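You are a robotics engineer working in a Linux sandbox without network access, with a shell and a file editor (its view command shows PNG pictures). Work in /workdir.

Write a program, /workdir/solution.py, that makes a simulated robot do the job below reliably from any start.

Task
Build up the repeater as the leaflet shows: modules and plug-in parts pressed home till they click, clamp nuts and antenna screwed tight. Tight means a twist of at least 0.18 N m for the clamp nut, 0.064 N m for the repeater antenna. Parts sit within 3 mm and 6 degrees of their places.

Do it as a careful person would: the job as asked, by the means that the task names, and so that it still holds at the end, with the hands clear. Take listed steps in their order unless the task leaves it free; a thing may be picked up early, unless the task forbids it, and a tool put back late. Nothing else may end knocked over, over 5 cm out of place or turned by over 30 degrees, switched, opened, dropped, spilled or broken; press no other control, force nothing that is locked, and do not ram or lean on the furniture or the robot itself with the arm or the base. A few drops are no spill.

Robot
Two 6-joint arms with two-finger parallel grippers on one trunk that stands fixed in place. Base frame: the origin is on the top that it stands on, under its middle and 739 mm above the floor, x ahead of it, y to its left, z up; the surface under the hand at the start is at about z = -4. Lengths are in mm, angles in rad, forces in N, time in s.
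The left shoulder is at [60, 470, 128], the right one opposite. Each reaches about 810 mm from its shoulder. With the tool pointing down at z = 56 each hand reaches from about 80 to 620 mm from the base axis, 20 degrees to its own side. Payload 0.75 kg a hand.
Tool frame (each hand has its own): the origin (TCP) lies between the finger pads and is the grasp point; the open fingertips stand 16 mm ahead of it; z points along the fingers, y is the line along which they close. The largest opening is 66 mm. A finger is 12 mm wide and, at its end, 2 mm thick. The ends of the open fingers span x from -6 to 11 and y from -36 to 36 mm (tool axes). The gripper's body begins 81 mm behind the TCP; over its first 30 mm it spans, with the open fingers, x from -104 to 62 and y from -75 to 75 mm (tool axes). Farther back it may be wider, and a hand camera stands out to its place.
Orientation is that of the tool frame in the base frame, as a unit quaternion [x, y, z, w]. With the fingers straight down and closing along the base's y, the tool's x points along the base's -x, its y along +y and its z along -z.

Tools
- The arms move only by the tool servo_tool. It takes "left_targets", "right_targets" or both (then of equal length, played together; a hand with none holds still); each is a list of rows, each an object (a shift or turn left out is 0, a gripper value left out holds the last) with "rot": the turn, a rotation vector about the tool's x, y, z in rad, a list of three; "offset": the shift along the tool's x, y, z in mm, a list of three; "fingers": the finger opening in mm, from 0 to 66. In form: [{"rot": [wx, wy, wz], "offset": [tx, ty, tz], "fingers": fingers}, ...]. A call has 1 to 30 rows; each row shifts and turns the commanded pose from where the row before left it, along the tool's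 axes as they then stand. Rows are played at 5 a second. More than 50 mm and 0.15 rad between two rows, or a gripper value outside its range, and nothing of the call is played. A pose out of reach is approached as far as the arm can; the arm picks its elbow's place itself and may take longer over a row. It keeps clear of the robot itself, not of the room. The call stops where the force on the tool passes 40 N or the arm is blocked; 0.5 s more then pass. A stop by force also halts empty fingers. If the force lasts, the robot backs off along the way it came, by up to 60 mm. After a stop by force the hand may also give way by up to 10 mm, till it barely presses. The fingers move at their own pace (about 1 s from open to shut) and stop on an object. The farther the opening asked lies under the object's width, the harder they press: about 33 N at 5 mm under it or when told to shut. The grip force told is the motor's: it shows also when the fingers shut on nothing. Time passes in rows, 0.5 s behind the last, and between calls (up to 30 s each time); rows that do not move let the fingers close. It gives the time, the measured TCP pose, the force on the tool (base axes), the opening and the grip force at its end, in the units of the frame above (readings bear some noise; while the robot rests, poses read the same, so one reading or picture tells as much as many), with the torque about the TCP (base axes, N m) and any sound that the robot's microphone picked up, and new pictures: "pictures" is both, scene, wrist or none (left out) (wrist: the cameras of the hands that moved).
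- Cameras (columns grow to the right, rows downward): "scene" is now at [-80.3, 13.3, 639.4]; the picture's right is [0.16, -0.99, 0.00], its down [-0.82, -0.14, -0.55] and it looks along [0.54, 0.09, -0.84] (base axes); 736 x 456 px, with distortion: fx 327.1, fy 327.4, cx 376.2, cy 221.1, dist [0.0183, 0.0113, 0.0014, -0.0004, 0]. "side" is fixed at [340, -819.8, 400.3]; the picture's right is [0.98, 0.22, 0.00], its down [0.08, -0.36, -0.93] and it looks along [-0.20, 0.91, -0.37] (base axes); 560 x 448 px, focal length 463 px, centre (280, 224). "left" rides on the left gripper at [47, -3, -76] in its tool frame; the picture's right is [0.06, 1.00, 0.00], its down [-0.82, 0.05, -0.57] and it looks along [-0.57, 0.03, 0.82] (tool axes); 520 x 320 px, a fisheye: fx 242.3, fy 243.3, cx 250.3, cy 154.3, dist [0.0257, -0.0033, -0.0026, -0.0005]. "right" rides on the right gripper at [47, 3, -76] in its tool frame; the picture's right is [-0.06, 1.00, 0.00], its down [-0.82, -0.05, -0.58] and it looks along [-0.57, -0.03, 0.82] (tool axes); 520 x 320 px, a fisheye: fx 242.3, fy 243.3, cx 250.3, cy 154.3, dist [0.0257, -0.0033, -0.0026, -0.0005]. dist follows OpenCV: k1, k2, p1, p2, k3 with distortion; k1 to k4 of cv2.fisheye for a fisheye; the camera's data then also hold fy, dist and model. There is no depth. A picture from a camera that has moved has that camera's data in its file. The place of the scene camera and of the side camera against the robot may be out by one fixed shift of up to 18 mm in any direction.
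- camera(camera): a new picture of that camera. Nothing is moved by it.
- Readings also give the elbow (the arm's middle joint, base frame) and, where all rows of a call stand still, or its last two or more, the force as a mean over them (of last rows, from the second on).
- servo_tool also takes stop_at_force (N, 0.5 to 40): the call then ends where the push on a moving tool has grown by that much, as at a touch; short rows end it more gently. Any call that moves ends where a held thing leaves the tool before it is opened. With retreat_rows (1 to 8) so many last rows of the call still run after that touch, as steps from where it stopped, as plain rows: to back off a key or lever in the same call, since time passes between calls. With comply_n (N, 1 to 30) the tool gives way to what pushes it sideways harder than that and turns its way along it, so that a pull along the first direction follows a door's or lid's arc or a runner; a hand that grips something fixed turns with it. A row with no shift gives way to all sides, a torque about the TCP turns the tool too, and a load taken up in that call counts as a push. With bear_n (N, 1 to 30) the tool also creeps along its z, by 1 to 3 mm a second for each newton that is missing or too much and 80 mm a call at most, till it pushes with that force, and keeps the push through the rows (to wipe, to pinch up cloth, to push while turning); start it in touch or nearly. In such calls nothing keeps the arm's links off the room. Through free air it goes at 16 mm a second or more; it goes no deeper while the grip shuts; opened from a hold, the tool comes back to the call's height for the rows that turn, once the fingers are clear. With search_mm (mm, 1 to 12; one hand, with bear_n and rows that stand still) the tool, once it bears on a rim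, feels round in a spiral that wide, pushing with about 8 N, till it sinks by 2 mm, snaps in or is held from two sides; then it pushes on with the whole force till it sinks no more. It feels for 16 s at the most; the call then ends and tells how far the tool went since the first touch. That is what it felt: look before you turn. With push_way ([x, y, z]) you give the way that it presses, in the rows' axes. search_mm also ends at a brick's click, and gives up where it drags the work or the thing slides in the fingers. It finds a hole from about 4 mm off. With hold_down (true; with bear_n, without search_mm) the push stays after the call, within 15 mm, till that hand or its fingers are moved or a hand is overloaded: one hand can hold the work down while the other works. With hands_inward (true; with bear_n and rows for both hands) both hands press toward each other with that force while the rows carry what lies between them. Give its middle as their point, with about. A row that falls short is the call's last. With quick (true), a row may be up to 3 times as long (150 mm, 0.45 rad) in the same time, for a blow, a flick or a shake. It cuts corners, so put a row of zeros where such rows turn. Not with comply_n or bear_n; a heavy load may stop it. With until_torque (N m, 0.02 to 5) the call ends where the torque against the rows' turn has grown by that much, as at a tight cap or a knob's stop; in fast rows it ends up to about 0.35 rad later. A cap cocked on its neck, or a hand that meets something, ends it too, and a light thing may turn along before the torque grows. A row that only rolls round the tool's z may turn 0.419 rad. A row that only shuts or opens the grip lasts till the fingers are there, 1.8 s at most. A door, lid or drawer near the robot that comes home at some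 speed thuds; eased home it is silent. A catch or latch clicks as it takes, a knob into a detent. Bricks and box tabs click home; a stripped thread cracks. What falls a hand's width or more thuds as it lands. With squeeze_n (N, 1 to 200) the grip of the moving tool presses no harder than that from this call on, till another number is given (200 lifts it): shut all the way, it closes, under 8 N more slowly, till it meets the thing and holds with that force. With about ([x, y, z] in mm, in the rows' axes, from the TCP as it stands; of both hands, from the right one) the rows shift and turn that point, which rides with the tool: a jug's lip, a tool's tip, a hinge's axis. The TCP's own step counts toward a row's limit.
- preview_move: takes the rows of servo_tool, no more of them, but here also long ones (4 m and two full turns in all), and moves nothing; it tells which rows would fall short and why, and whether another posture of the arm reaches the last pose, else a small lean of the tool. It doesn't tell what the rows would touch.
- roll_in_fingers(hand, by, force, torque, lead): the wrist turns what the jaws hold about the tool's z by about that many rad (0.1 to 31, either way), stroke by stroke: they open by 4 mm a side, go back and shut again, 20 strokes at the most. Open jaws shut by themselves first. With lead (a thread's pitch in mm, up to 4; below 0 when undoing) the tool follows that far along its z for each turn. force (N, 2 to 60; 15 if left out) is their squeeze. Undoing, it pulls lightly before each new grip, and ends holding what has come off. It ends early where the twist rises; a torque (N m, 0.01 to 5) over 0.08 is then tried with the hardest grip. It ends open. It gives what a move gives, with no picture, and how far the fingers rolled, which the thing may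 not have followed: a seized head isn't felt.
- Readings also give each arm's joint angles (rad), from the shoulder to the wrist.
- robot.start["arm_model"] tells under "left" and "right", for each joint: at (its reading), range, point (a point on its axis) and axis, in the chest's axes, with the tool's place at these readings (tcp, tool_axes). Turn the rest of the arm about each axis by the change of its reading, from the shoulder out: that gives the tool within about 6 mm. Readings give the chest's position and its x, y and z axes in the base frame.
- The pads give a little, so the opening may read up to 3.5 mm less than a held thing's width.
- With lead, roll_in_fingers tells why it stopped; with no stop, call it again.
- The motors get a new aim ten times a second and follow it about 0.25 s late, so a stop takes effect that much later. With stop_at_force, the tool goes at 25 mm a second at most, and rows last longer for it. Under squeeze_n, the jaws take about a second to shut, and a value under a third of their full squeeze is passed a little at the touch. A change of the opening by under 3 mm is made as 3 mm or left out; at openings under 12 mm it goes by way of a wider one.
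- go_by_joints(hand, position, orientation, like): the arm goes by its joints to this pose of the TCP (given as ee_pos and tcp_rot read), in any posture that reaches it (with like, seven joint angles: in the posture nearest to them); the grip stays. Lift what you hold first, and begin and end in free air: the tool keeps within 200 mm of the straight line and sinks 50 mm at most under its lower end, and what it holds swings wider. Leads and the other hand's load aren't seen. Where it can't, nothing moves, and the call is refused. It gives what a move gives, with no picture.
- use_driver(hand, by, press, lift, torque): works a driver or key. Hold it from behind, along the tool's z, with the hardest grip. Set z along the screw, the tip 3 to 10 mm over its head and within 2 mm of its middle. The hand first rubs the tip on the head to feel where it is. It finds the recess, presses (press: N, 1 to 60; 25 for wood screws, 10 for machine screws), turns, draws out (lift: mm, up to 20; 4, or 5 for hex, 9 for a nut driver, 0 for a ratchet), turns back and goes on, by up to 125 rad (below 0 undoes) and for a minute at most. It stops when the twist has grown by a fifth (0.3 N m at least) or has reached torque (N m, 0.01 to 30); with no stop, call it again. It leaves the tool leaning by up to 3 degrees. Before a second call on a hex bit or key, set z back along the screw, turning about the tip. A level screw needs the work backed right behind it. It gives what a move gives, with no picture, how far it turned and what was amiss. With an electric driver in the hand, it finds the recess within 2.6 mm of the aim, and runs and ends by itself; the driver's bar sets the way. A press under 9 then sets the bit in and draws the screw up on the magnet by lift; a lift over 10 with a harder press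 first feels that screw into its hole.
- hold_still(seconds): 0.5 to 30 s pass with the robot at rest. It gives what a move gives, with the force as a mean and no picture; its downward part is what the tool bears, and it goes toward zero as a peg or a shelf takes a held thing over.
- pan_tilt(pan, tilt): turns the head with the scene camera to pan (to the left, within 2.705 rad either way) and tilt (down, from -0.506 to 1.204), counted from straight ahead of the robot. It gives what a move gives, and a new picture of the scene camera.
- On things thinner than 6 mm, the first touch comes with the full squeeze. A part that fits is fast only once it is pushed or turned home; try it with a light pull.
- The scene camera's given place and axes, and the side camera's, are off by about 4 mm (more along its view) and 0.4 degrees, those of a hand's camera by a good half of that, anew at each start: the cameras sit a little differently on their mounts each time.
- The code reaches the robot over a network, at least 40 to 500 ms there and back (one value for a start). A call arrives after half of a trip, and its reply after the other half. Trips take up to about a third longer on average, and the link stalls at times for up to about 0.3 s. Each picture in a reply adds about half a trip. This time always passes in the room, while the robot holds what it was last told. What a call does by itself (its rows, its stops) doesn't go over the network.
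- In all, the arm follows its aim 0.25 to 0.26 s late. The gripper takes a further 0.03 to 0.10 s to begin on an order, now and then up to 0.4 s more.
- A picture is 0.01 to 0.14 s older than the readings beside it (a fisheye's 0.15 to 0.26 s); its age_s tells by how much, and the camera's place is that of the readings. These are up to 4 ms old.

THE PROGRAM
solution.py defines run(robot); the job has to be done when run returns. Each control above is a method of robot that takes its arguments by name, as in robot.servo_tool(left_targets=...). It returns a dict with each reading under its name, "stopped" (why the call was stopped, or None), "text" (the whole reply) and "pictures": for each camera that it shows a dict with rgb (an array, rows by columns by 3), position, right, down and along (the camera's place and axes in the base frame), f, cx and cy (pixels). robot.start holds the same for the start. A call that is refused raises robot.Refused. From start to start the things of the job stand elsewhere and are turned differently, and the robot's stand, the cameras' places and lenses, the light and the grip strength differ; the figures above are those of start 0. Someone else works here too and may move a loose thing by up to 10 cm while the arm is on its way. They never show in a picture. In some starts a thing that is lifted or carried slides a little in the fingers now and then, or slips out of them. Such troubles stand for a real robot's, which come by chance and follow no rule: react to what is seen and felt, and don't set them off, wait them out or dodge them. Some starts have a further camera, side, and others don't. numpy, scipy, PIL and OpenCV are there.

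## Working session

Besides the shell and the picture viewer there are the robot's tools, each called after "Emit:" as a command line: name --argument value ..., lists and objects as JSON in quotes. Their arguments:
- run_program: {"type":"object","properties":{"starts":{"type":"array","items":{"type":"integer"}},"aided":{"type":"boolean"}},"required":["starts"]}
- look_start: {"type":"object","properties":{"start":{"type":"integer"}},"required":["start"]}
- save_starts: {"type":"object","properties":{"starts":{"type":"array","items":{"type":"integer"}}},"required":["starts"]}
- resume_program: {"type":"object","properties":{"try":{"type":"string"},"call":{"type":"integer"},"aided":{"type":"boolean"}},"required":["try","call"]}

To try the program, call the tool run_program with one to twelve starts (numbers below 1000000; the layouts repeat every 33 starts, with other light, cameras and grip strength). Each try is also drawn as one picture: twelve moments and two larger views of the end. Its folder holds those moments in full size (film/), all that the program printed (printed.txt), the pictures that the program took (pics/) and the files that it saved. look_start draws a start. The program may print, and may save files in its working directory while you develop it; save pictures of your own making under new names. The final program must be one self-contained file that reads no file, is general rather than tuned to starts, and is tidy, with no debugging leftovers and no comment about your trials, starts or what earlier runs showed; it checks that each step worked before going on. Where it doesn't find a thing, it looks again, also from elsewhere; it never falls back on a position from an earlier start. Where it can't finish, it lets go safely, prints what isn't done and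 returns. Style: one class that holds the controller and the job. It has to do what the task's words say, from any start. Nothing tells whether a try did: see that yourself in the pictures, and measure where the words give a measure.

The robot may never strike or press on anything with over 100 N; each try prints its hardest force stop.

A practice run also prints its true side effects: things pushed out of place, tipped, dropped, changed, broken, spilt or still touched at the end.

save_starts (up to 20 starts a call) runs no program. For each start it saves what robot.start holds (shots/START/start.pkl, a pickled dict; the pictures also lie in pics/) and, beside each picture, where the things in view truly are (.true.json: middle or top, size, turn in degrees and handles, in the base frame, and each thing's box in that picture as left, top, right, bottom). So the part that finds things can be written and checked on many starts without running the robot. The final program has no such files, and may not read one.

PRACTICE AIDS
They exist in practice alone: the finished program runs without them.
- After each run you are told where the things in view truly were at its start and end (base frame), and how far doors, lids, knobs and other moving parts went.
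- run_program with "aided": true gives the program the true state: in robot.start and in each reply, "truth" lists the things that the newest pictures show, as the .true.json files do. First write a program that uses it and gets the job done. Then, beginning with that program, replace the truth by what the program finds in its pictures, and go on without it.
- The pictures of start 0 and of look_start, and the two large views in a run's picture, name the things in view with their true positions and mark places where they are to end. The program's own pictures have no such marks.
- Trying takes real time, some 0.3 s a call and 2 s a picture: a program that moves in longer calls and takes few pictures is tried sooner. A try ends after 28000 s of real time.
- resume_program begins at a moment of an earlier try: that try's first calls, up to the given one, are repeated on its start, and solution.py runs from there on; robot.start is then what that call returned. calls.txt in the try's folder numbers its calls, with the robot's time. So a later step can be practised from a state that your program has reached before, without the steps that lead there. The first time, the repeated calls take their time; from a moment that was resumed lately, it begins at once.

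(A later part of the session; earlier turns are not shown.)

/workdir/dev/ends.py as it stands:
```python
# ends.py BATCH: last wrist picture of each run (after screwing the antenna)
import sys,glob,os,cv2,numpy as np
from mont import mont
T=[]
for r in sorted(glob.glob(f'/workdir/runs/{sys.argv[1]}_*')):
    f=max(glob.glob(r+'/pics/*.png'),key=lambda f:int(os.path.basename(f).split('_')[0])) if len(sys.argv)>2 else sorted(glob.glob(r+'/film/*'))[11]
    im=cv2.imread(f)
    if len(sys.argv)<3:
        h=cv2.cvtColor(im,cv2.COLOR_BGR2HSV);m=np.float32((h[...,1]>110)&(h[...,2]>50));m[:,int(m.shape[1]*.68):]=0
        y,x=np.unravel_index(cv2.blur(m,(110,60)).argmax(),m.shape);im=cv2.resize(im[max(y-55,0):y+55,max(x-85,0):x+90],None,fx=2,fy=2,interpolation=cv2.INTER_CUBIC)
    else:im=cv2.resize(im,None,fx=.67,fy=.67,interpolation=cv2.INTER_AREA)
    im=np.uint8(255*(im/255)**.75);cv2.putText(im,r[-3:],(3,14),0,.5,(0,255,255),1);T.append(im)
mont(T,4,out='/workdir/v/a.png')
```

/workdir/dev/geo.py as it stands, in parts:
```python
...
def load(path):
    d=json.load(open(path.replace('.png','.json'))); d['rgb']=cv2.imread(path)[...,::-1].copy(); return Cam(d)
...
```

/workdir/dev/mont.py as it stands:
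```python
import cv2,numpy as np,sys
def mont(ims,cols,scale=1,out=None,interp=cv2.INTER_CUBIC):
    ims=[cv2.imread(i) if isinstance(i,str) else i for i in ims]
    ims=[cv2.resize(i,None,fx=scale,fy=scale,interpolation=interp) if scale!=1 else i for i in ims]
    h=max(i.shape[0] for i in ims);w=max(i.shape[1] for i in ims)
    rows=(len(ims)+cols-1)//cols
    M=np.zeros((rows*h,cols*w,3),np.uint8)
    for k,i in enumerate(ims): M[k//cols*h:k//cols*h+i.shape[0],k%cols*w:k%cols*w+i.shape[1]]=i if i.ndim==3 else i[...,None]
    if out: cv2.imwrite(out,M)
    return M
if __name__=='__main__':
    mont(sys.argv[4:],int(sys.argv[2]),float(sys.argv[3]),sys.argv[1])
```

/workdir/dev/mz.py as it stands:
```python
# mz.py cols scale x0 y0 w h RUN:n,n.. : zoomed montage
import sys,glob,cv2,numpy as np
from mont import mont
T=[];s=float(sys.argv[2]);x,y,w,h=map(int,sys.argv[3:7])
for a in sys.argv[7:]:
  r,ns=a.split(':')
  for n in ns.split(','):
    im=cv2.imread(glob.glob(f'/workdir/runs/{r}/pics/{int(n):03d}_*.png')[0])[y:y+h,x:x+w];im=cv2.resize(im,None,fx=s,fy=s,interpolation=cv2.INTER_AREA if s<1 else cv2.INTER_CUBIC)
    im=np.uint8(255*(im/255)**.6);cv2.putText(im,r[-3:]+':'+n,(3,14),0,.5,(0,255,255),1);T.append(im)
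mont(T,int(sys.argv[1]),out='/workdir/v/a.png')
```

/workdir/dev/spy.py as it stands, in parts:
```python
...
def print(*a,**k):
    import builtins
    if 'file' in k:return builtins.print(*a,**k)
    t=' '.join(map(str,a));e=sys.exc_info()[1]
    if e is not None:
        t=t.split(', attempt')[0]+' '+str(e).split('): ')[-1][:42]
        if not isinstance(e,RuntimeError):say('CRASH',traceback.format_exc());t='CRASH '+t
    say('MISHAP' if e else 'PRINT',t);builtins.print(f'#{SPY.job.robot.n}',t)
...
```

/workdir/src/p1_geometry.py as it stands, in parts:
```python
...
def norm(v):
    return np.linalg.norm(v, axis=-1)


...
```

Emit:
run_program --starts '[563,564,565,566,567,568,569,570,571,572,573,574]'

```text
start 563: the program ran to its end; ended at 2268 s after 917 calls; force stops 0; side effects: none; picture: runs/055_start563/film.png
truly, at the start (base frame, mm): clamp bar middle [138.0, 65.0, 14.0], turned -69.0 degrees; power module middle [460.0, 347.0, 13.0], turned 83.0 degrees; receiver module middle [277.0, 296.0, 13.0], turned 93.0 degrees; control module middle [430.0, 463.0, 13.0], turned -112.0 degrees; transmitter module middle [90.0, 288.0, 13.0], turned -71.0 degrees; orange link plug middle [58.0, -295.0, 3.0], turned -95.0 degrees; white link plug middle [564.0, -263.0, 3.0], turned -170.0 degrees; black link plug middle [299.0, -399.0, 3.0], turned 11.0 degrees; purple channel crystal middle [392.0, -54.0, 3.0], turned -9.0 degrees; teal channel crystal middle [110.0, -98.0, 3.0], turned -150.0 degrees; pink channel crystal middle [471.0, -353.0, 3.0], turned 29.0 degrees; brown channel crystal middle [26.0, -169.0, 3.0], turned -37.0 degrees; blade fuse middle [112.0, -249.0, 2.0], turned -135.0 degrees; blade fuse middle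 [454.0, -263.0, 2.0], turned -178.0 degrees; plan key middle [222.0, -339.0, 28.0], turned -89.0 degrees; squelch knob middle [478.0, -198.0, 6.0], turned -59.0 degrees
truly, at the end (base frame, mm): clamp bar middle [331.0, 53.0, 74.0], turned -89.0 degrees; power module middle [284.0, 130.0, 39.0], turned -89.0 degrees; receiver module middle [285.0, 78.0, 39.0], turned -89.0 degrees; control module middle [285.0, 26.0, 44.0], turned -89.0 degrees; transmitter module middle [286.0, -26.0, 39.0], turned -89.0 degrees; orange link plug middle [236.0, 104.0, 74.0], turned -90.0 degrees; white link plug middle [237.0, 52.0, 74.0], turned -90.0 degrees; black link plug middle [238.0, 0.0, 74.0], turned 90.0 degrees; purple channel crystal middle [269.0, 78.0, 77.0], turned 92.0 degrees; teal channel crystal middle [299.0, 79.0, 77.0], turned 90.0 degrees; pink channel crystal middle [270.0, -26.0, 77.0], turned 91.0 degrees; brown channel crystal middle [300.0, -25.0, 77.0], turned 92.0 degrees; blade fuse middle [268.0, 130.0, 75.0], turned -90.0 degrees; blade fuse middle [298.0, 131.0, 75.0], turned 90.0 degrees; plan key middle [269.0, 26.0, 83.0], turned -90.0 degrees; squelch knob middle [299.0, 27.0, 78.0], turned -177.0 degrees
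left clamp nut, attempt 1: it does not stand in its seat
black link, attempt 1: it does not stand in its seat
The repeater is built up.

start 564: the program ran to its end; ended at 2558 s after 900 calls; force stops 0; side effects: none; picture: runs/055_start564/film.png
truly, at the start (base frame, mm): clamp bar middle [198.0, 48.0, 14.0], turned -99.0 degrees; power module middle [450.0, 425.0, 13.0], turned 76.0 degrees; receiver module middle [242.0, 276.0, 13.0], turned -147.0 degrees; control module middle [264.0, 432.0, 13.0], turned -109.0 degrees; transmitter module middle [425.0, 286.0, 13.0], turned -59.0 degrees; orange link plug middle [321.0, -224.0, 20.0], turned -87.0 degrees; white link plug middle [185.0, -259.0, 3.0], turned 29.0 degrees; black link plug middle [192.0, -139.0, 3.0], turned -176.0 degrees; purple channel crystal middle [631.0, -196.0, 2.0], turned -91.0 degrees; teal channel crystal middle [251.0, -247.0, 2.0], turned 151.0 degrees; pink channel crystal middle [283.0, -388.0, 2.0], turned 138.0 degrees; brown channel crystal middle [550.0, -189.0, 2.0], turned 159.0 degrees; blade fuse middle [252.0, -317.0, 1.0], turned 91.0 degrees; blade fuse middle [500.0, -52.0, 1.0], turned 175.0 degrees; plan key middle [328.0, -343.0, 28.0], turned -87.0 degrees; squelch knob middle [463.0, -384.0, 6.0], turned -60.0 degrees
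truly, at the end (base frame, mm): clamp bar middle [423.0, 51.0, 73.0], turned -87.0 degrees; power module middle [374.0, 127.0, 39.0], turned -87.0 degrees; receiver module middle [376.0, 75.0, 39.0], turned -87.0 degrees; control module middle [379.0, 24.0, 44.0], turned -87.0 degrees; transmitter module middle [381.0, -28.0, 39.0], turned -87.0 degrees; orange link plug middle [327.0, 99.0, 74.0], turned -87.0 degrees; white link plug middle [330.0, 47.0, 74.0], turned 93.0 degrees; black link plug middle [332.0, -5.0, 74.0], turned 93.0 degrees; purple channel crystal middle [361.0, 75.0, 77.0], turned 93.0 degrees; teal channel crystal middle [390.0, 76.0, 77.0], turned 93.0 degrees; pink channel crystal middle [365.0, -29.0, 77.0], turned 91.0 degrees; brown channel crystal middle [395.0, -28.0, 77.0], turned 93.0 degrees; blade fuse middle [358.0, 127.0, 75.0], turned 93.0 degrees; blade fuse middle [388.0, 129.0, 75.0], turned 93.0 degrees; plan key middle [363.0, 23.0, 82.0], turned -86.0 degrees; squelch knob middle [393.0, 24.0, 78.0], turned -100.0 degrees
purple crystal, attempt 1: it does not stand in its seat
purple crystal, attempt 2: the fingers are blocked
purple crystal, attempt 3: it does not go in
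The repeater is built up.

start 565: the program ran to its end; ended at 2259 s after 841 calls; force stops 0; side effects: none; picture: runs/055_start565/film.png
truly, at the start (base frame, mm): clamp bar middle [225.0, 92.0, 16.0], turned -92.0 degrees; power module middle [269.0, 552.0, 15.0], turned 141.0 degrees; receiver module middle [93.0, 270.0, 15.0], turned 145.0 degrees; control module middle [420.0, 265.0, 15.0], turned 95.0 degrees; transmitter module middle [437.0, 389.0, 15.0], turned -152.0 degrees; orange link plug middle [574.0, -272.0, 5.0], turned -179.0 degrees; white link plug middle [169.0, -47.0, 5.0], turned 93.0 degrees; black link plug middle [328.0, -90.0, 5.0], turned 163.0 degrees; purple channel crystal middle [489.0, -19.0, 4.0], turned 43.0 degrees; teal channel crystal middle [569.0, -191.0, 4.0], turned -88.0 degrees; pink channel crystal middle [194.0, -126.0, 4.0], turned 107.0 degrees; brown channel crystal middle [190.0, -276.0, 4.0], turned -47.0 degrees; blade fuse middle [141.0, 85.0, 3.0], turned -114.0 degrees; blade fuse middle [167.0, -188.0, 3.0], turned -31.0 degrees; plan key middle [331.0, -323.0, 30.0], turned -86.0 degrees; squelch knob middle [570.0, -339.0, 8.0], turned 73.0 degrees
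truly, at the end (base frame, mm): clamp bar middle [418.0, 75.0, 75.0], turned 94.0 degrees; power module middle [367.0, 149.0, 41.0], turned -86.0 degrees; receiver module middle [371.0, 97.0, 41.0], turned -86.0 degrees; control module middle [375.0, 45.0, 46.0], turned -86.0 degrees; transmitter module middle [378.0, -7.0, 41.0], turned -86.0 degrees; orange link plug middle [321.0, 119.0, 76.0], turned 94.0 degrees; white link plug middle [325.0, 67.0, 76.0], turned 93.0 degrees; black link plug middle [329.0, 15.0, 76.0], turned 95.0 degrees; purple channel crystal middle [355.0, 96.0, 79.0], turned 93.0 degrees; teal channel crystal middle [385.0, 98.0, 79.0], turned 94.0 degrees; pink channel crystal middle [362.0, -8.0, 79.0], turned 94.0 degrees; brown channel crystal middle [392.0, -6.0, 79.0], turned 94.0 degrees; blade fuse middle [381.0, 150.0, 77.0], turned 93.0 degrees; blade fuse middle [351.0, 147.0, 77.0], turned 93.0 degrees; plan key middle [359.0, 43.0, 84.0], turned -84.0 degrees; squelch knob middle [389.0, 46.0, 80.0], turned 17.0 degrees
antenna, attempt 1: it does not stand in its seat
The repeater is built up.

start 566: the program ran to its end; ended at 1924 s after 762 calls; force stops 0; side effects: none; picture: runs/055_start566/film.png
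truly, at the start (base frame, mm): clamp bar middle [214.0, 54.0, 16.0], turned -77.0 degrees; power module middle [375.0, 366.0, 29.0], turned -100.0 degrees; receiver module middle [170.0, 283.0, 15.0], turned 8.0 degrees; control module middle [395.0, 510.0, 15.0], turned 68.0 degrees; transmitter module middle [326.0, 252.0, 15.0], turned -10.0 degrees; orange link plug middle [600.0, -335.0, 5.0], turned 26.0 degrees; white link plug middle [216.0, -162.0, 5.0], turned -76.0 degrees; black link plug middle [140.0, -4.0, 5.0], turned 39.0 degrees; purple channel crystal middle [159.0, -212.0, 4.0], turned 110.0 degrees; teal channel crystal middle [523.0, -183.0, 4.0], turned -109.0 degrees; pink channel crystal middle [127.0, -332.0, 4.0], turned -27.0 degrees; brown channel crystal middle [295.0, -422.0, 4.0], turned 114.0 degrees; blade fuse middle [432.0, -114.0, 3.0], turned 68.0 degrees; blade fuse middle [471.0, -21.0, 3.0], turned -81.0 degrees; plan key middle [301.0, -349.0, 30.0], turned -87.0 degrees; squelch knob middle [515.0, -285.0, 8.0], turned -50.0 degrees
truly, at the end (base frame, mm): clamp bar middle [398.0, 46.0, 75.0], turned 93.0 degrees; power module middle [348.0, 121.0, 41.0], turned -88.0 degrees; receiver module middle [351.0, 69.0, 41.0], turned -88.0 degrees; control module middle [353.0, 17.0, 46.0], turned -87.0 degrees; transmitter module middle [356.0, -34.0, 41.0], turned -87.0 degrees; orange link plug middle [302.0, 94.0, 76.0], turned 93.0 degrees; white link plug middle [304.0, 41.0, 76.0], turned 93.0 degrees; black link plug middle [307.0, -11.0, 76.0], turned 93.0 degrees; purple channel crystal middle [335.0, 69.0, 79.0], turned 93.0 degrees; teal channel crystal middle [365.0, 70.0, 79.0], turned 93.0 degrees; pink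 channel crystal middle [340.0, -35.0, 79.0], turned 92.0 degrees; brown channel crystal middle [370.0, -34.0, 79.0], turned 93.0 degrees; blade fuse middle [363.0, 122.0, 77.0], turned 92.0 degrees; blade fuse middle [333.0, 121.0, 77.0], turned 92.0 degrees; plan key middle [337.0, 16.0, 84.0], turned -88.0 degrees; squelch knob middle [367.0, 18.0, 80.0], turned -154.0 degrees
squelch knob, attempt 1: it does not go in
The repeater is built up.

start 567: the program ran to its end; ended at 2018 s after 815 calls; force stops 0; side effects: none; picture: runs/055_start567/film.png
truly, at the start (base frame, mm): clamp bar middle [180.0, 45.0, 15.0], turned -88.0 degrees; power module middle [181.0, 276.0, 14.0], turned -49.0 degrees; receiver module middle [394.0, 243.0, 28.0], turned -94.0 degrees; control module middle [248.0, 498.0, 14.0], turned 165.0 degrees; transmitter module middle [479.0, 353.0, 14.0], turned -58.0 degrees; orange link plug middle [95.0, -320.0, 4.0], turned -132.0 degrees; white link plug middle [506.0, -228.0, 4.0], turned 113.0 degrees; black link plug middle [343.0, -114.0, 4.0], turned 175.0 degrees; purple channel crystal middle [128.0, -149.0, 3.0], turned -174.0 degrees; teal channel crystal middle [150.0, -307.0, 3.0], turned -67.0 degrees; pink channel crystal middle [441.0, -53.0, 3.0], turned 86.0 degrees; brown channel crystal middle [52.0, -94.0, 3.0], turned 172.0 degrees; blade fuse middle [442.0, -270.0, 2.0], turned -73.0 degrees; blade fuse middle [91.0, -228.0, 2.0], turned -90.0 degrees; plan key middle [231.0, -341.0, 29.0], turned -93.0 degrees; squelch knob middle [224.0, -181.0, 25.0], turned 56.0 degrees
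truly, at the end (base frame, mm): clamp bar middle [368.0, 42.0, 75.0], turned -93.0 degrees; power module middle [327.0, 122.0, 40.0], turned -93.0 degrees; receiver module middle [324.0, 71.0, 40.0], turned -93.0 degrees; control module middle [321.0, 19.0, 45.0], turned -93.0 degrees; transmitter module middle [318.0, -33.0, 40.0], turned -93.0 degrees; orange link plug middle [278.0, 100.0, 75.0], turned 87.0 degrees; white link plug middle [275.0, 47.0, 75.0], turned 87.0 degrees; black link plug middle [272.0, -4.0, 75.0], turned 88.0 degrees; purple channel crystal middle [308.0, 72.0, 78.0], turned 87.0 degrees; teal channel crystal middle [338.0, 70.0, 78.0], turned 87.0 degrees; pink channel crystal middle [302.0, -32.0, 78.0], turned 87.0 degrees; brown channel crystal middle [332.0, -34.0, 78.0], turned 86.0 degrees; blade fuse middle [341.0, 122.0, 76.0], turned 87.0 degrees; blade fuse middle [311.0, 123.0, 77.0], turned 86.0 degrees; plan key middle [305.0, 19.0, 83.0], turned 87.0 degrees; squelch knob middle [335.0, 18.0, 79.0], turned 85.0 degrees
left clamp nut, attempt 1: the fingers did not close on it
squelch knob, attempt 1: it does not go in
The repeater is built up.

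start 568: the program ran to its end; ended at 1881 s after 780 calls; force stops 0; side effects: none; picture: runs/055_start568/film.png
truly, at the start (base frame, mm): clamp bar middle [231.0, 76.0, 9.0], turned -89.0 degrees; power module middle [399.0, 345.0, 8.0], turned 88.0 degrees; receiver module middle [481.0, 118.0, 8.0], turned -176.0 degrees; control module middle [229.0, 511.0, 8.0], turned -136.0 degrees; transmitter module middle [221.0, 355.0, 8.0], turned 116.0 degrees; orange link plug middle [601.0, -219.0, -2.0], turned 177.0 degrees; white link plug middle [234.0, -399.0, -2.0], turned 5.0 degrees; black link plug middle [143.0, 31.0, -2.0], turned 122.0 degrees; purple channel crystal middle [131.0, -34.0, -2.0], turned 73.0 degrees; teal channel crystal middle [168.0, 169.0, -2.0], turned 50.0 degrees; pink channel crystal middle [407.0, -381.0, -2.0], turned 87.0 degrees; brown channel crystal middle [193.0, -66.0, -2.0], turned -170.0 degrees; blade fuse middle [217.0, -121.0, -3.0], turned -159.0 degrees; blade fuse middle [159.0, -188.0, -3.0], turned -136.0 degrees; plan key middle [307.0, -327.0, 23.0], turned -87.0 degrees; squelch knob middle [211.0, -334.0, 1.0], turned 119.0 degrees
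truly, at the end (base frame, mm): clamp bar middle [404.0, 67.0, 69.0], turned -88.0 degrees; power module middle [356.0, 143.0, 34.0], turned -88.0 degrees; receiver module middle [358.0, 91.0, 34.0], turned -88.0 degrees; control module middle [359.0, 39.0, 39.0], turned -88.0 degrees; transmitter module middle [361.0, -13.0, 34.0], turned -88.0 degrees; orange link plug middle [309.0, 116.0, 69.0], turned 92.0 degrees; white link plug middle [311.0, 64.0, 69.0], turned 91.0 degrees; black link plug middle [312.0, 12.0, 69.0], turned 92.0 degrees; purple channel crystal middle [342.0, 91.0, 72.0], turned 93.0 degrees; teal channel crystal middle [372.0, 92.0, 72.0], turned 91.0 degrees; pink channel crystal middle [345.0, -13.0, 72.0], turned 93.0 degrees; brown channel crystal middle [375.0, -12.0, 72.0], turned 93.0 degrees; blade fuse middle [370.0, 144.0, 70.0], turned 92.0 degrees; blade fuse middle [340.0, 142.0, 70.0], turned 91.0 degrees; plan key middle [343.0, 38.0, 77.0], turned -86.0 degrees; squelch knob middle [373.0, 40.0, 73.0], turned -13.0 degrees
left clamp nut, attempt 1: stopped in row 6 (right hand): the held thing left the tool; the commanded pose is now the measured one
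The repeater is built up.

start 569: the program ran to its end; ended at 2027 s after 819 calls; force stops 0; side effects: none; picture: runs/055_start569/film.png
truly, at the start (base frame, mm): clamp bar middle [220.0, 192.0, 12.0], turned -89.0 degrees; power module middle [405.0, 482.0, 25.0], turned -81.0 degrees; receiver module middle [76.0, 301.0, 11.0], turned 79.0 degrees; control module middle [277.0, 615.0, 11.0], turned -53.0 degrees; transmitter module middle [389.0, 355.0, 11.0], turned 99.0 degrees; orange link plug middle [572.0, -132.0, 1.0], turned 126.0 degrees; white link plug middle [448.0, -324.0, 1.0], turned 179.0 degrees; black link plug middle [109.0, -135.0, 1.0], turned -135.0 degrees; purple channel crystal middle [188.0, -240.0, 1.0], turned 149.0 degrees; teal channel crystal middle [98.0, 50.0, 1.0], turned 1.0 degrees; pink channel crystal middle [212.0, -78.0, 1.0], turned -114.0 degrees; brown channel crystal middle [136.0, -292.0, 1.0], turned -43.0 degrees; blade fuse middle [176.0, 24.0, 0.0], turned 6.0 degrees; blade fuse middle [450.0, 11.0, 0.0], turned 129.0 degrees; plan key middle [295.0, -271.0, 26.0], turned -86.0 degrees; squelch knob middle [238.0, -33.0, 4.0], turned -174.0 degrees
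truly, at the end (base frame, mm): clamp bar middle [385.0, 126.0, 73.0], turned 93.0 degrees; power module middle [335.0, 201.0, 37.0], turned -87.0 degrees; receiver module middle [338.0, 149.0, 37.0], turned -87.0 degrees; control module middle [342.0, 97.0, 42.0], turned -87.0 degrees; transmitter module middle [345.0, 45.0, 37.0], turned -87.0 degrees; orange link plug middle [289.0, 172.0, 72.0], turned 93.0 degrees; white link plug middle [292.0, 120.0, 72.0], turned 93.0 degrees; black link plug middle [295.0, 68.0, 72.0], turned 94.0 degrees; purple channel crystal middle [322.0, 148.0, 75.0], turned 93.0 degrees; teal channel crystal middle [352.0, 150.0, 75.0], turned 93.0 degrees; pink channel crystal middle [329.0, 44.0, 75.0], turned 94.0 degrees; brown channel crystal middle [359.0, 46.0, 75.0], turned 93.0 degrees; blade fuse middle [319.0, 200.0, 73.0], turned -87.0 degrees; blade fuse middle [349.0, 202.0, 73.0], turned 92.0 degrees; plan key middle [326.0, 96.0, 80.0], turned 93.0 degrees; squelch knob middle [355.0, 98.0, 76.0], turned 53.0 degrees
The repeater is built up.

start 570: the program ran to its end; ended at 1896 s after 761 calls; force stops 0; side effects: none; picture: runs/055_start570/film.png
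truly, at the start (base frame, mm): clamp bar middle [239.0, 106.0, 14.0], turned -94.0 degrees; power module middle [251.0, 333.0, 13.0], turned 61.0 degrees; receiver module middle [437.0, 247.0, 27.0], turned -98.0 degrees; control module middle [272.0, 496.0, 13.0], turned 28.0 degrees; transmitter module middle [474.0, 384.0, 13.0], turned 51.0 degrees; orange link plug middle [109.0, -328.0, 3.0], turned 127.0 degrees; white link plug middle [126.0, -117.0, 3.0], turned -65.0 degrees; black link plug middle [202.0, -104.0, 3.0], turned 68.0 degrees; purple channel crystal middle [213.0, -285.0, 2.0], turned 68.0 degrees; teal channel crystal middle [255.0, -409.0, 2.0], turned -47.0 degrees; pink channel crystal middle [539.0, -450.0, 2.0], turned -39.0 degrees; brown channel crystal middle [657.0, -238.0, 2.0], turned 51.0 degrees; blade fuse middle [573.0, -390.0, 1.0], turned -155.0 degrees; blade fuse middle [44.0, -97.0, 1.0], turned 174.0 degrees; plan key middle [281.0, -346.0, 28.0], turned -93.0 degrees; squelch knob middle [213.0, -236.0, 6.0], turned 55.0 degrees
truly, at the end (base frame, mm): clamp bar middle [419.0, 28.0, 73.0], turned -93.0 degrees; power module middle [378.0, 108.0, 38.0], turned -93.0 degrees; receiver module middle [375.0, 56.0, 38.0], turned -93.0 degrees; control module middle [373.0, 4.0, 43.0], turned -93.0 degrees; transmitter module middle [370.0, -48.0, 39.0], turned -93.0 degrees; orange link plug middle [329.0, 84.0, 74.0], turned 88.0 degrees; white link plug middle [326.0, 32.0, 74.0], turned 88.0 degrees; black link plug middle [323.0, -20.0, 74.0], turned 87.0 degrees; purple channel crystal middle [360.0, 57.0, 77.0], turned 88.0 degrees; teal channel crystal middle [390.0, 55.0, 76.0], turned 87.0 degrees; pink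 channel crystal middle [354.0, -47.0, 77.0], turned 87.0 degrees; brown channel crystal middle [384.0, -49.0, 77.0], turned 88.0 degrees; blade fuse middle [392.0, 107.0, 74.0], turned 87.0 degrees; blade fuse middle [362.0, 109.0, 74.0], turned 87.0 degrees; plan key middle [357.0, 4.0, 82.0], turned -93.0 degrees; squelch knob middle [387.0, 3.0, 78.0], turned 48.0 degrees
The repeater is built up.

start 571: the program ran to its end; ended at 1880 s after 783 calls; force stops 0; side effects: none; picture: runs/055_start571/film.png
truly, at the start (base frame, mm): clamp bar middle [208.0, 29.0, 14.0], turned -73.0 degrees; power module middle [210.0, 261.0, 13.0], turned 18.0 degrees; receiver module middle [514.0, 363.0, 13.0], turned 100.0 degrees; control module middle [423.0, 516.0, 13.0], turned 107.0 degrees; transmitter module middle [341.0, 400.0, 13.0], turned -106.0 degrees; orange link plug middle [484.0, -2.0, 3.0], turned -65.0 degrees; white link plug middle [157.0, -147.0, 3.0], turned -80.0 degrees; black link plug middle [346.0, -391.0, 3.0], turned 2.0 degrees; purple channel crystal middle [98.0, -282.0, 2.0], turned -142.0 degrees; teal channel crystal middle [253.0, -236.0, 2.0], turned 3.0 degrees; pink channel crystal middle [598.0, -266.0, 2.0], turned 75.0 degrees; brown channel crystal middle [442.0, -110.0, 2.0], turned 88.0 degrees; blade fuse middle [598.0, -196.0, 1.0], turned -159.0 degrees; blade fuse middle [406.0, -399.0, 1.0], turned -16.0 degrees; plan key middle [306.0, -339.0, 28.0], turned -90.0 degrees; squelch knob middle [549.0, -198.0, 6.0], turned 82.0 degrees
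truly, at the end (base frame, mm): clamp bar middle [421.0, 52.0, 74.0], turned -90.0 degrees; power module middle [376.0, 129.0, 39.0], turned -90.0 degrees; receiver module middle [376.0, 77.0, 39.0], turned -90.0 degrees; control module middle [376.0, 25.0, 44.0], turned -90.0 degrees; transmitter module middle [376.0, -27.0, 39.0], turned -90.0 degrees; orange link plug middle [328.0, 103.0, 74.0], turned 89.0 degrees; white link plug middle [328.0, 51.0, 74.0], turned 90.0 degrees; black link plug middle [328.0, -1.0, 74.0], turned 90.0 degrees; purple channel crystal middle [360.0, 77.0, 77.0], turned 90.0 degrees; teal channel crystal middle [390.0, 77.0, 77.0], turned 90.0 degrees; pink channel crystal middle [360.0, -27.0, 77.0], turned 90.0 degrees; brown channel crystal middle [390.0, -27.0, 77.0], turned 89.0 degrees; blade fuse middle [390.0, 129.0, 75.0], turned 90.0 degrees; blade fuse middle [360.0, 129.0, 75.0], turned 90.0 degrees; plan key middle [360.0, 25.0, 82.0], turned -91.0 degrees; squelch knob middle [390.0, 25.0, 78.0], turned 16.0 degrees
The repeater is built up.

start 572: the program ran to its end; ended at 2104 s after 745 calls; force stops 0; side effects: none; picture: runs/055_start572/film.png
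truly, at the start (base frame, mm): clamp bar middle [224.0, 25.0, 16.0], turned -86.0 degrees; power module middle [459.0, 239.0, 15.0], turned 6.0 degrees; receiver module middle [310.0, 372.0, 15.0], turned -109.0 degrees; control module middle [485.0, 434.0, 15.0], turned 151.0 degrees; transmitter module middle [139.0, 306.0, 15.0], turned -14.0 degrees; orange link plug middle [102.0, -238.0, 5.0], turned -172.0 degrees; white link plug middle [478.0, -13.0, 5.0], turned 108.0 degrees; black link plug middle [258.0, -240.0, 5.0], turned 91.0 degrees; purple channel crystal middle [486.0, -72.0, 4.0], turned 75.0 degrees; teal channel crystal middle [201.0, -196.0, 4.0], turned 68.0 degrees; pink channel crystal middle [182.0, -269.0, 4.0], turned 172.0 degrees; brown channel crystal middle [214.0, -145.0, 4.0], turned 71.0 degrees; blade fuse middle [124.0, 49.0, 3.0], turned 108.0 degrees; blade fuse middle [135.0, -73.0, 3.0], turned -102.0 degrees; plan key middle [320.0, -358.0, 30.0], turned -86.0 degrees; squelch knob middle [232.0, -395.0, 8.0], turned -178.0 degrees
truly, at the end (base frame, mm): clamp bar middle [404.0, 40.0, 75.0], turned -86.0 degrees; power module middle [353.0, 114.0, 41.0], turned -86.0 degrees; receiver module middle [357.0, 62.0, 41.0], turned -85.0 degrees; control module middle [361.0, 10.0, 46.0], turned -86.0 degrees; transmitter module middle [365.0, -42.0, 41.0], turned -85.0 degrees; orange link plug middle [307.0, 84.0, 76.0], turned 95.0 degrees; white link plug middle [311.0, 32.0, 76.0], turned 94.0 degrees; black link plug middle [315.0, -20.0, 76.0], turned 95.0 degrees; purple channel crystal middle [341.0, 61.0, 79.0], turned 95.0 degrees; teal channel crystal middle [371.0, 63.0, 79.0], turned 95.0 degrees; pink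 channel crystal middle [349.0, -43.0, 79.0], turned 95.0 degrees; brown channel crystal middle [379.0, -41.0, 79.0], turned 95.0 degrees; blade fuse middle [367.0, 115.0, 77.0], turned 94.0 degrees; blade fuse middle [337.0, 112.0, 77.0], turned 94.0 degrees; plan key middle [344.0, 9.0, 84.0], turned -86.0 degrees; squelch knob middle [375.0, 11.0, 80.0], turned -17.0 degrees
clamp bar, attempt 1: stopped in row 5 (left hand): the held thing left the tool; the commanded pose is now the measured one
The repeater is built up.

start 573: the program ran to its end; ended at 1969 s after 767 calls; force stops 0; side effects: none; picture: runs/055_start573/film.png
truly, at the start (base frame, mm): clamp bar middle [201.0, -26.0, 16.0], turned -87.0 degrees; power module middle [163.0, 266.0, 15.0], turned 26.0 degrees; receiver module middle [353.0, 234.0, 15.0], turned -80.0 degrees; control module middle [240.0, 422.0, 15.0], turned 7.0 degrees; transmitter module middle [407.0, 371.0, 15.0], turned -12.0 degrees; orange link plug middle [460.0, -72.0, 5.0], turned -129.0 degrees; white link plug middle [500.0, -186.0, 5.0], turned 132.0 degrees; black link plug middle [437.0, 2.0, 5.0], turned 107.0 degrees; purple channel crystal middle [566.0, -303.0, 5.0], turned -122.0 degrees; teal channel crystal middle [629.0, -211.0, 5.0], turned 133.0 degrees; pink channel crystal middle [655.0, -355.0, 5.0], turned -74.0 degrees; brown channel crystal middle [118.0, -14.0, 5.0], turned 57.0 degrees; blade fuse middle [217.0, -210.0, 4.0], turned -178.0 degrees; blade fuse middle [522.0, -397.0, 4.0], turned 174.0 degrees; plan key middle [307.0, -368.0, 30.0], turned -83.0 degrees; squelch knob middle [299.0, -417.0, 8.0], turned 37.0 degrees
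truly, at the end (base frame, mm): clamp bar middle [376.0, 33.0, 76.0], turned -83.0 degrees; power module middle [321.0, 105.0, 41.0], turned -83.0 degrees; receiver module middle [327.0, 54.0, 41.0], turned -83.0 degrees; control module middle [334.0, 2.0, 46.0], turned -83.0 degrees; transmitter module middle [340.0, -50.0, 41.0], turned -83.0 degrees; orange link plug middle [277.0, 74.0, 76.0], turned 97.0 degrees; white link plug middle [283.0, 22.0, 76.0], turned 97.0 degrees; black link plug middle [289.0, -29.0, 76.0], turned 97.0 degrees; purple channel crystal middle [312.0, 52.0, 79.0], turned 97.0 degrees; teal channel crystal middle [341.0, 55.0, 79.0], turned 98.0 degrees; pink channel crystal middle [324.0, -51.0, 79.0], turned 97.0 degrees; brown channel crystal middle [354.0, -48.0, 79.0], turned 97.0 degrees; blade fuse middle [335.0, 107.0, 78.0], turned 96.0 degrees; blade fuse middle [306.0, 103.0, 77.0], turned 97.0 degrees; plan key middle [318.0, 0.0, 84.0], turned -83.0 degrees; squelch knob middle [348.0, 4.0, 80.0], turned -76.0 degrees
The repeater is built up.

start 574: the program ran to its end; ended at 2296 s after 898 calls; force stops 0; side effects: none; picture: runs/055_start574/film.png
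truly, at the start (base frame, mm): clamp bar middle [206.0, 78.0, 11.0], turned -69.0 degrees; power module middle [294.0, 365.0, 10.0], turned -107.0 degrees; receiver module middle [385.0, 259.0, 10.0], turned 86.0 degrees; control module middle [427.0, 505.0, 10.0], turned -48.0 degrees; transmitter module middle [545.0, 327.0, 10.0], turned 71.0 degrees; orange link plug middle [214.0, -88.0, 0.0], turned 67.0 degrees; white link plug middle [219.0, -381.0, 0.0], turned 8.0 degrees; black link plug middle [228.0, -235.0, 0.0], turned 6.0 degrees; purple channel crystal middle [202.0, -158.0, 0.0], turned -51.0 degrees; teal channel crystal middle [280.0, -415.0, 0.0], turned 172.0 degrees; pink channel crystal middle [364.0, -410.0, 0.0], turned -165.0 degrees; brown channel crystal middle [136.0, -308.0, 0.0], turned 117.0 degrees; blade fuse middle [642.0, -321.0, -1.0], turned -124.0 degrees; blade fuse middle [431.0, -116.0, -1.0], turned 96.0 degrees; plan key middle [318.0, -350.0, 25.0], turned -88.0 degrees; squelch knob middle [495.0, 8.0, 3.0], turned 40.0 degrees
truly, at the end (base frame, mm): clamp bar middle [423.0, 43.0, 71.0], turned -88.0 degrees; power module middle [376.0, 120.0, 36.0], turned -89.0 degrees; receiver module middle [377.0, 68.0, 36.0], turned -89.0 degrees; control module middle [378.0, 16.0, 41.0], turned -89.0 degrees; transmitter module middle [379.0, -36.0, 36.0], turned -89.0 degrees; orange link plug middle [328.0, 93.0, 71.0], turned 91.0 degrees; white link plug middle [329.0, 41.0, 71.0], turned 91.0 degrees; black link plug middle [331.0, -11.0, 71.0], turned 91.0 degrees; purple channel crystal middle [361.0, 67.0, 74.0], turned 91.0 degrees; teal channel crystal middle [391.0, 68.0, 74.0], turned 91.0 degrees; pink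 channel crystal middle [363.0, -37.0, 74.0], turned 92.0 degrees; brown channel crystal middle [393.0, -36.0, 74.0], turned 91.0 degrees; blade fuse middle [390.0, 120.0, 72.0], turned 91.0 degrees; blade fuse middle [360.0, 119.0, 72.0], turned 91.0 degrees; plan key middle [362.0, 15.0, 79.0], turned -89.0 degrees; squelch knob middle [392.0, 16.0, 75.0], turned 52.0 degrees
power module, attempt 1: it is not seen
squelch knob, attempt 1: it does not go in
The repeater is built up.
```

```bash
cd /workdir; cmp solution.py final_053.py && echo same; cd dev; python ends.py 055
```

```text
same
```

View /workdir/v/a.png

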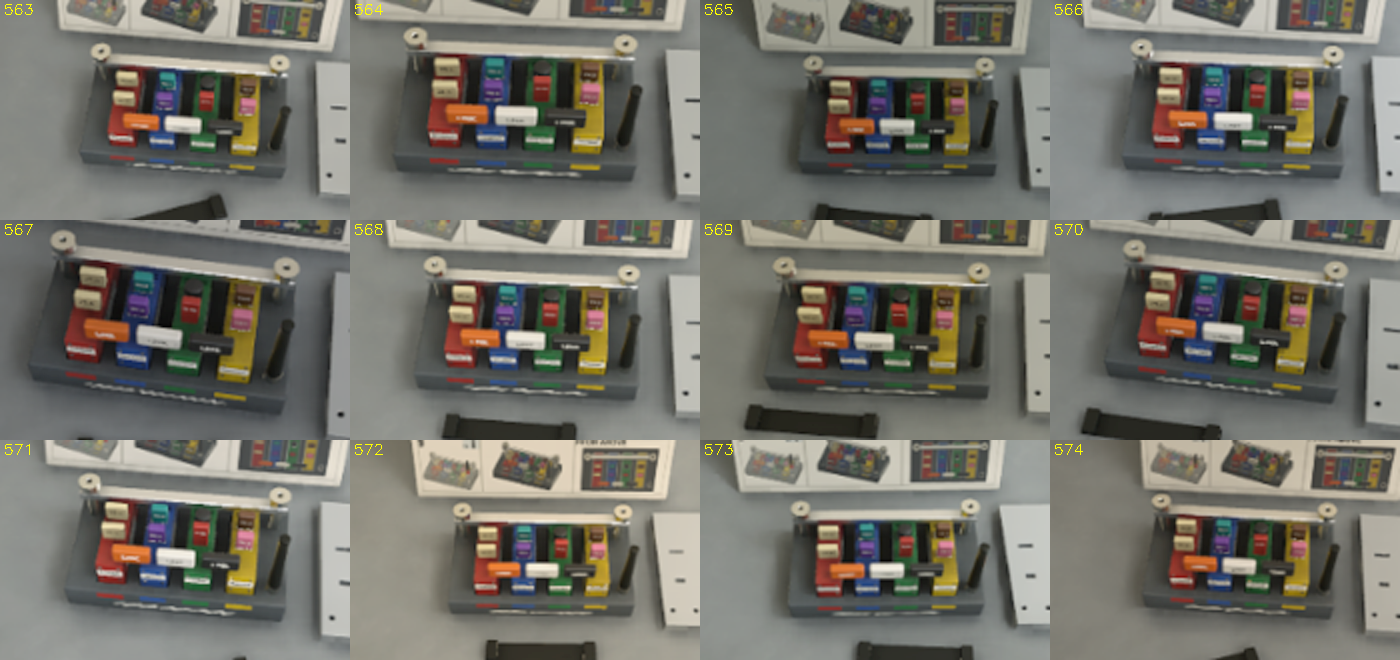

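```bash
cd /workdir/dev; cat > q2.py <<'EOF'
# q2.py RUN x y: pictures just before each wide look at the chassis
import sys,glob,json,os,numpy as np
for a in sys.argv[1:]:
    run,x,y=a.split(':');c=np.array([float(x),float(y),68.]);F=sorted(glob.glob(f'/workdir/runs/{run}/pics/*.json'),key=lambda f:int(os.path.basename(f).split('_')[0]))
    N=[int(os.path.basename(f).split('_')[0]) for f in F];out=[]
    for i,f in enumerate(F):
        d=json.load(open(f));v=c-d['position'];r=np.linalg.norm(v)
        if N[i]>30 and 225<r<280 and v[2]/r<-0.93:out.append((N[i-2:i+2],round(r)))
    print(run,out)
EOF
python q2.py 053_start561:288:140 053_start562:319:203 055_start563:285:52 055_start564:378:50 055_start565:373:71
```

```text
053_start561 [([525, 528, 530, 531], 258)]
053_start562 [([137, 142, 144, 145], 254), ([196, 200, 205, 207], 256)]
055_start563 [([270, 274, 279, 281], 249), ([603, 606, 608, 610], 251)]
055_start564 [([659, 662, 667, 668], 255), ([669, 670, 676, 677], 258), ([756, 760, 766, 767], 256)]
055_start565 [([814, 861, 867, 871], 256)]
```

```bash
cd /workdir/dev; python mz.py 4 0.67 0 0 520 320 053_start561:528,531 053_start562:142,145 055_start563:274,279,606,610 055_start564:662,668 055_start565:861,871
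```

```text
(no output)
```

View /workdir/v/a.png

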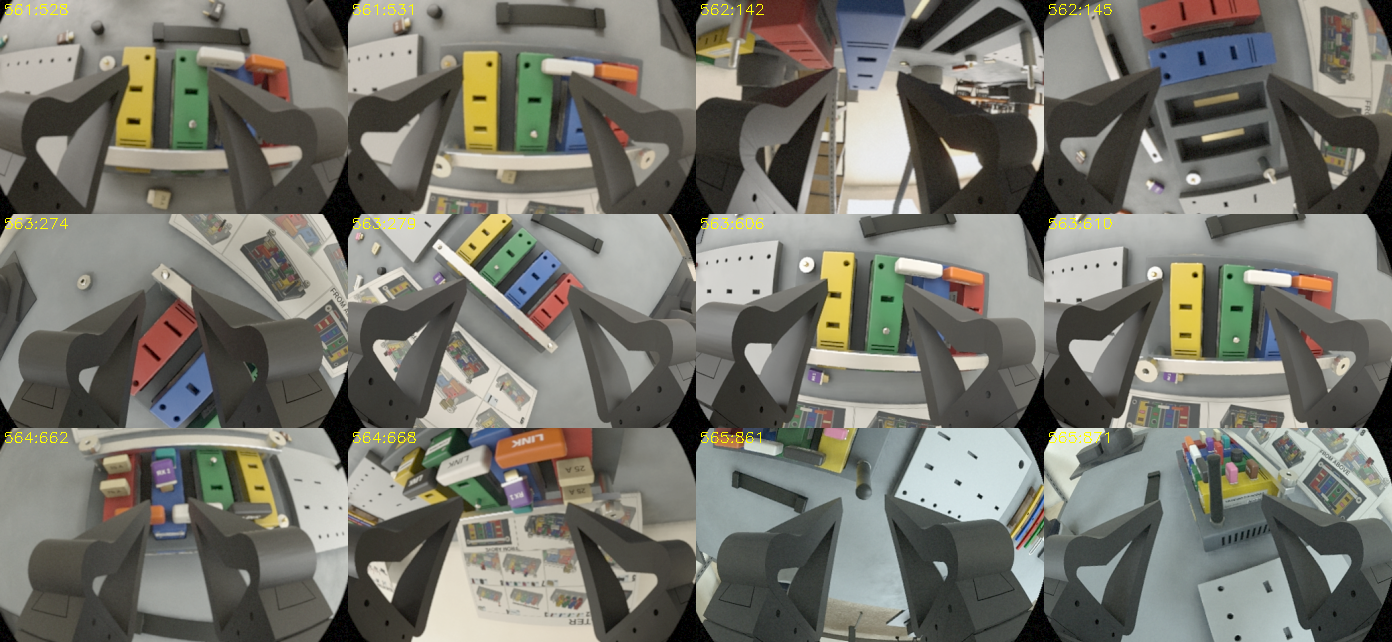

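```bash
cd /workdir/dev; for r in 053_start561:490:560 055_start563:560:640; do IFS=: read a b c <<< $r; ls ../runs/$a/pics | grep png | sed 's/.png//;s/right/r/;s/left/l/' | awk -F_ -v b=$b -v c=$c '$1>=b&&$1<=c' | tr '\n' ' '; echo; done; grep -l "black link" ../runs/04[3-9]*/printed.txt ../runs/039*/printed.txt ../runs/040*/printed.txt | xargs grep "black link" | cut -c1-150
```

```text
490_r 492_r 493_r 497_r 499_r 508_l 516_l 517_l 518_l 521_l 525_l 528_l 530_l 531_l 532_l 533_l 534_l 536_l 537_l 541_l 542_l 548_l 552_l 554_l 555_l 558_l 
561_r 569_l 580_l 582_l 588_l 592_l 594_l 595_l 598_l 603_l 606_l 608_l 610_l 611_l 612_l 613_l 614_l 620_l 624_r 628_r 631_r 640_l 
../runs/046_start510/printed.txt:Not done: right clamp nut, orange link, white link, black link, rear fuse, front fuse, teal crystal, purple crystal, 
../runs/039_start462/printed.txt:black link, attempt 1: it hangs by its edge
../runs/040_start484/printed.txt:Not done: power module, receiver module, control module, transmitter module, clamp bar, left clamp nut, right clamp n
```

```bash
cd /workdir/dev; python mz.py 4 0.67 0 0 520 320 053_start561:517,518,521,525,532,533 055_start563:594,595,598,603,611,612
```

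```text
(no output)
```

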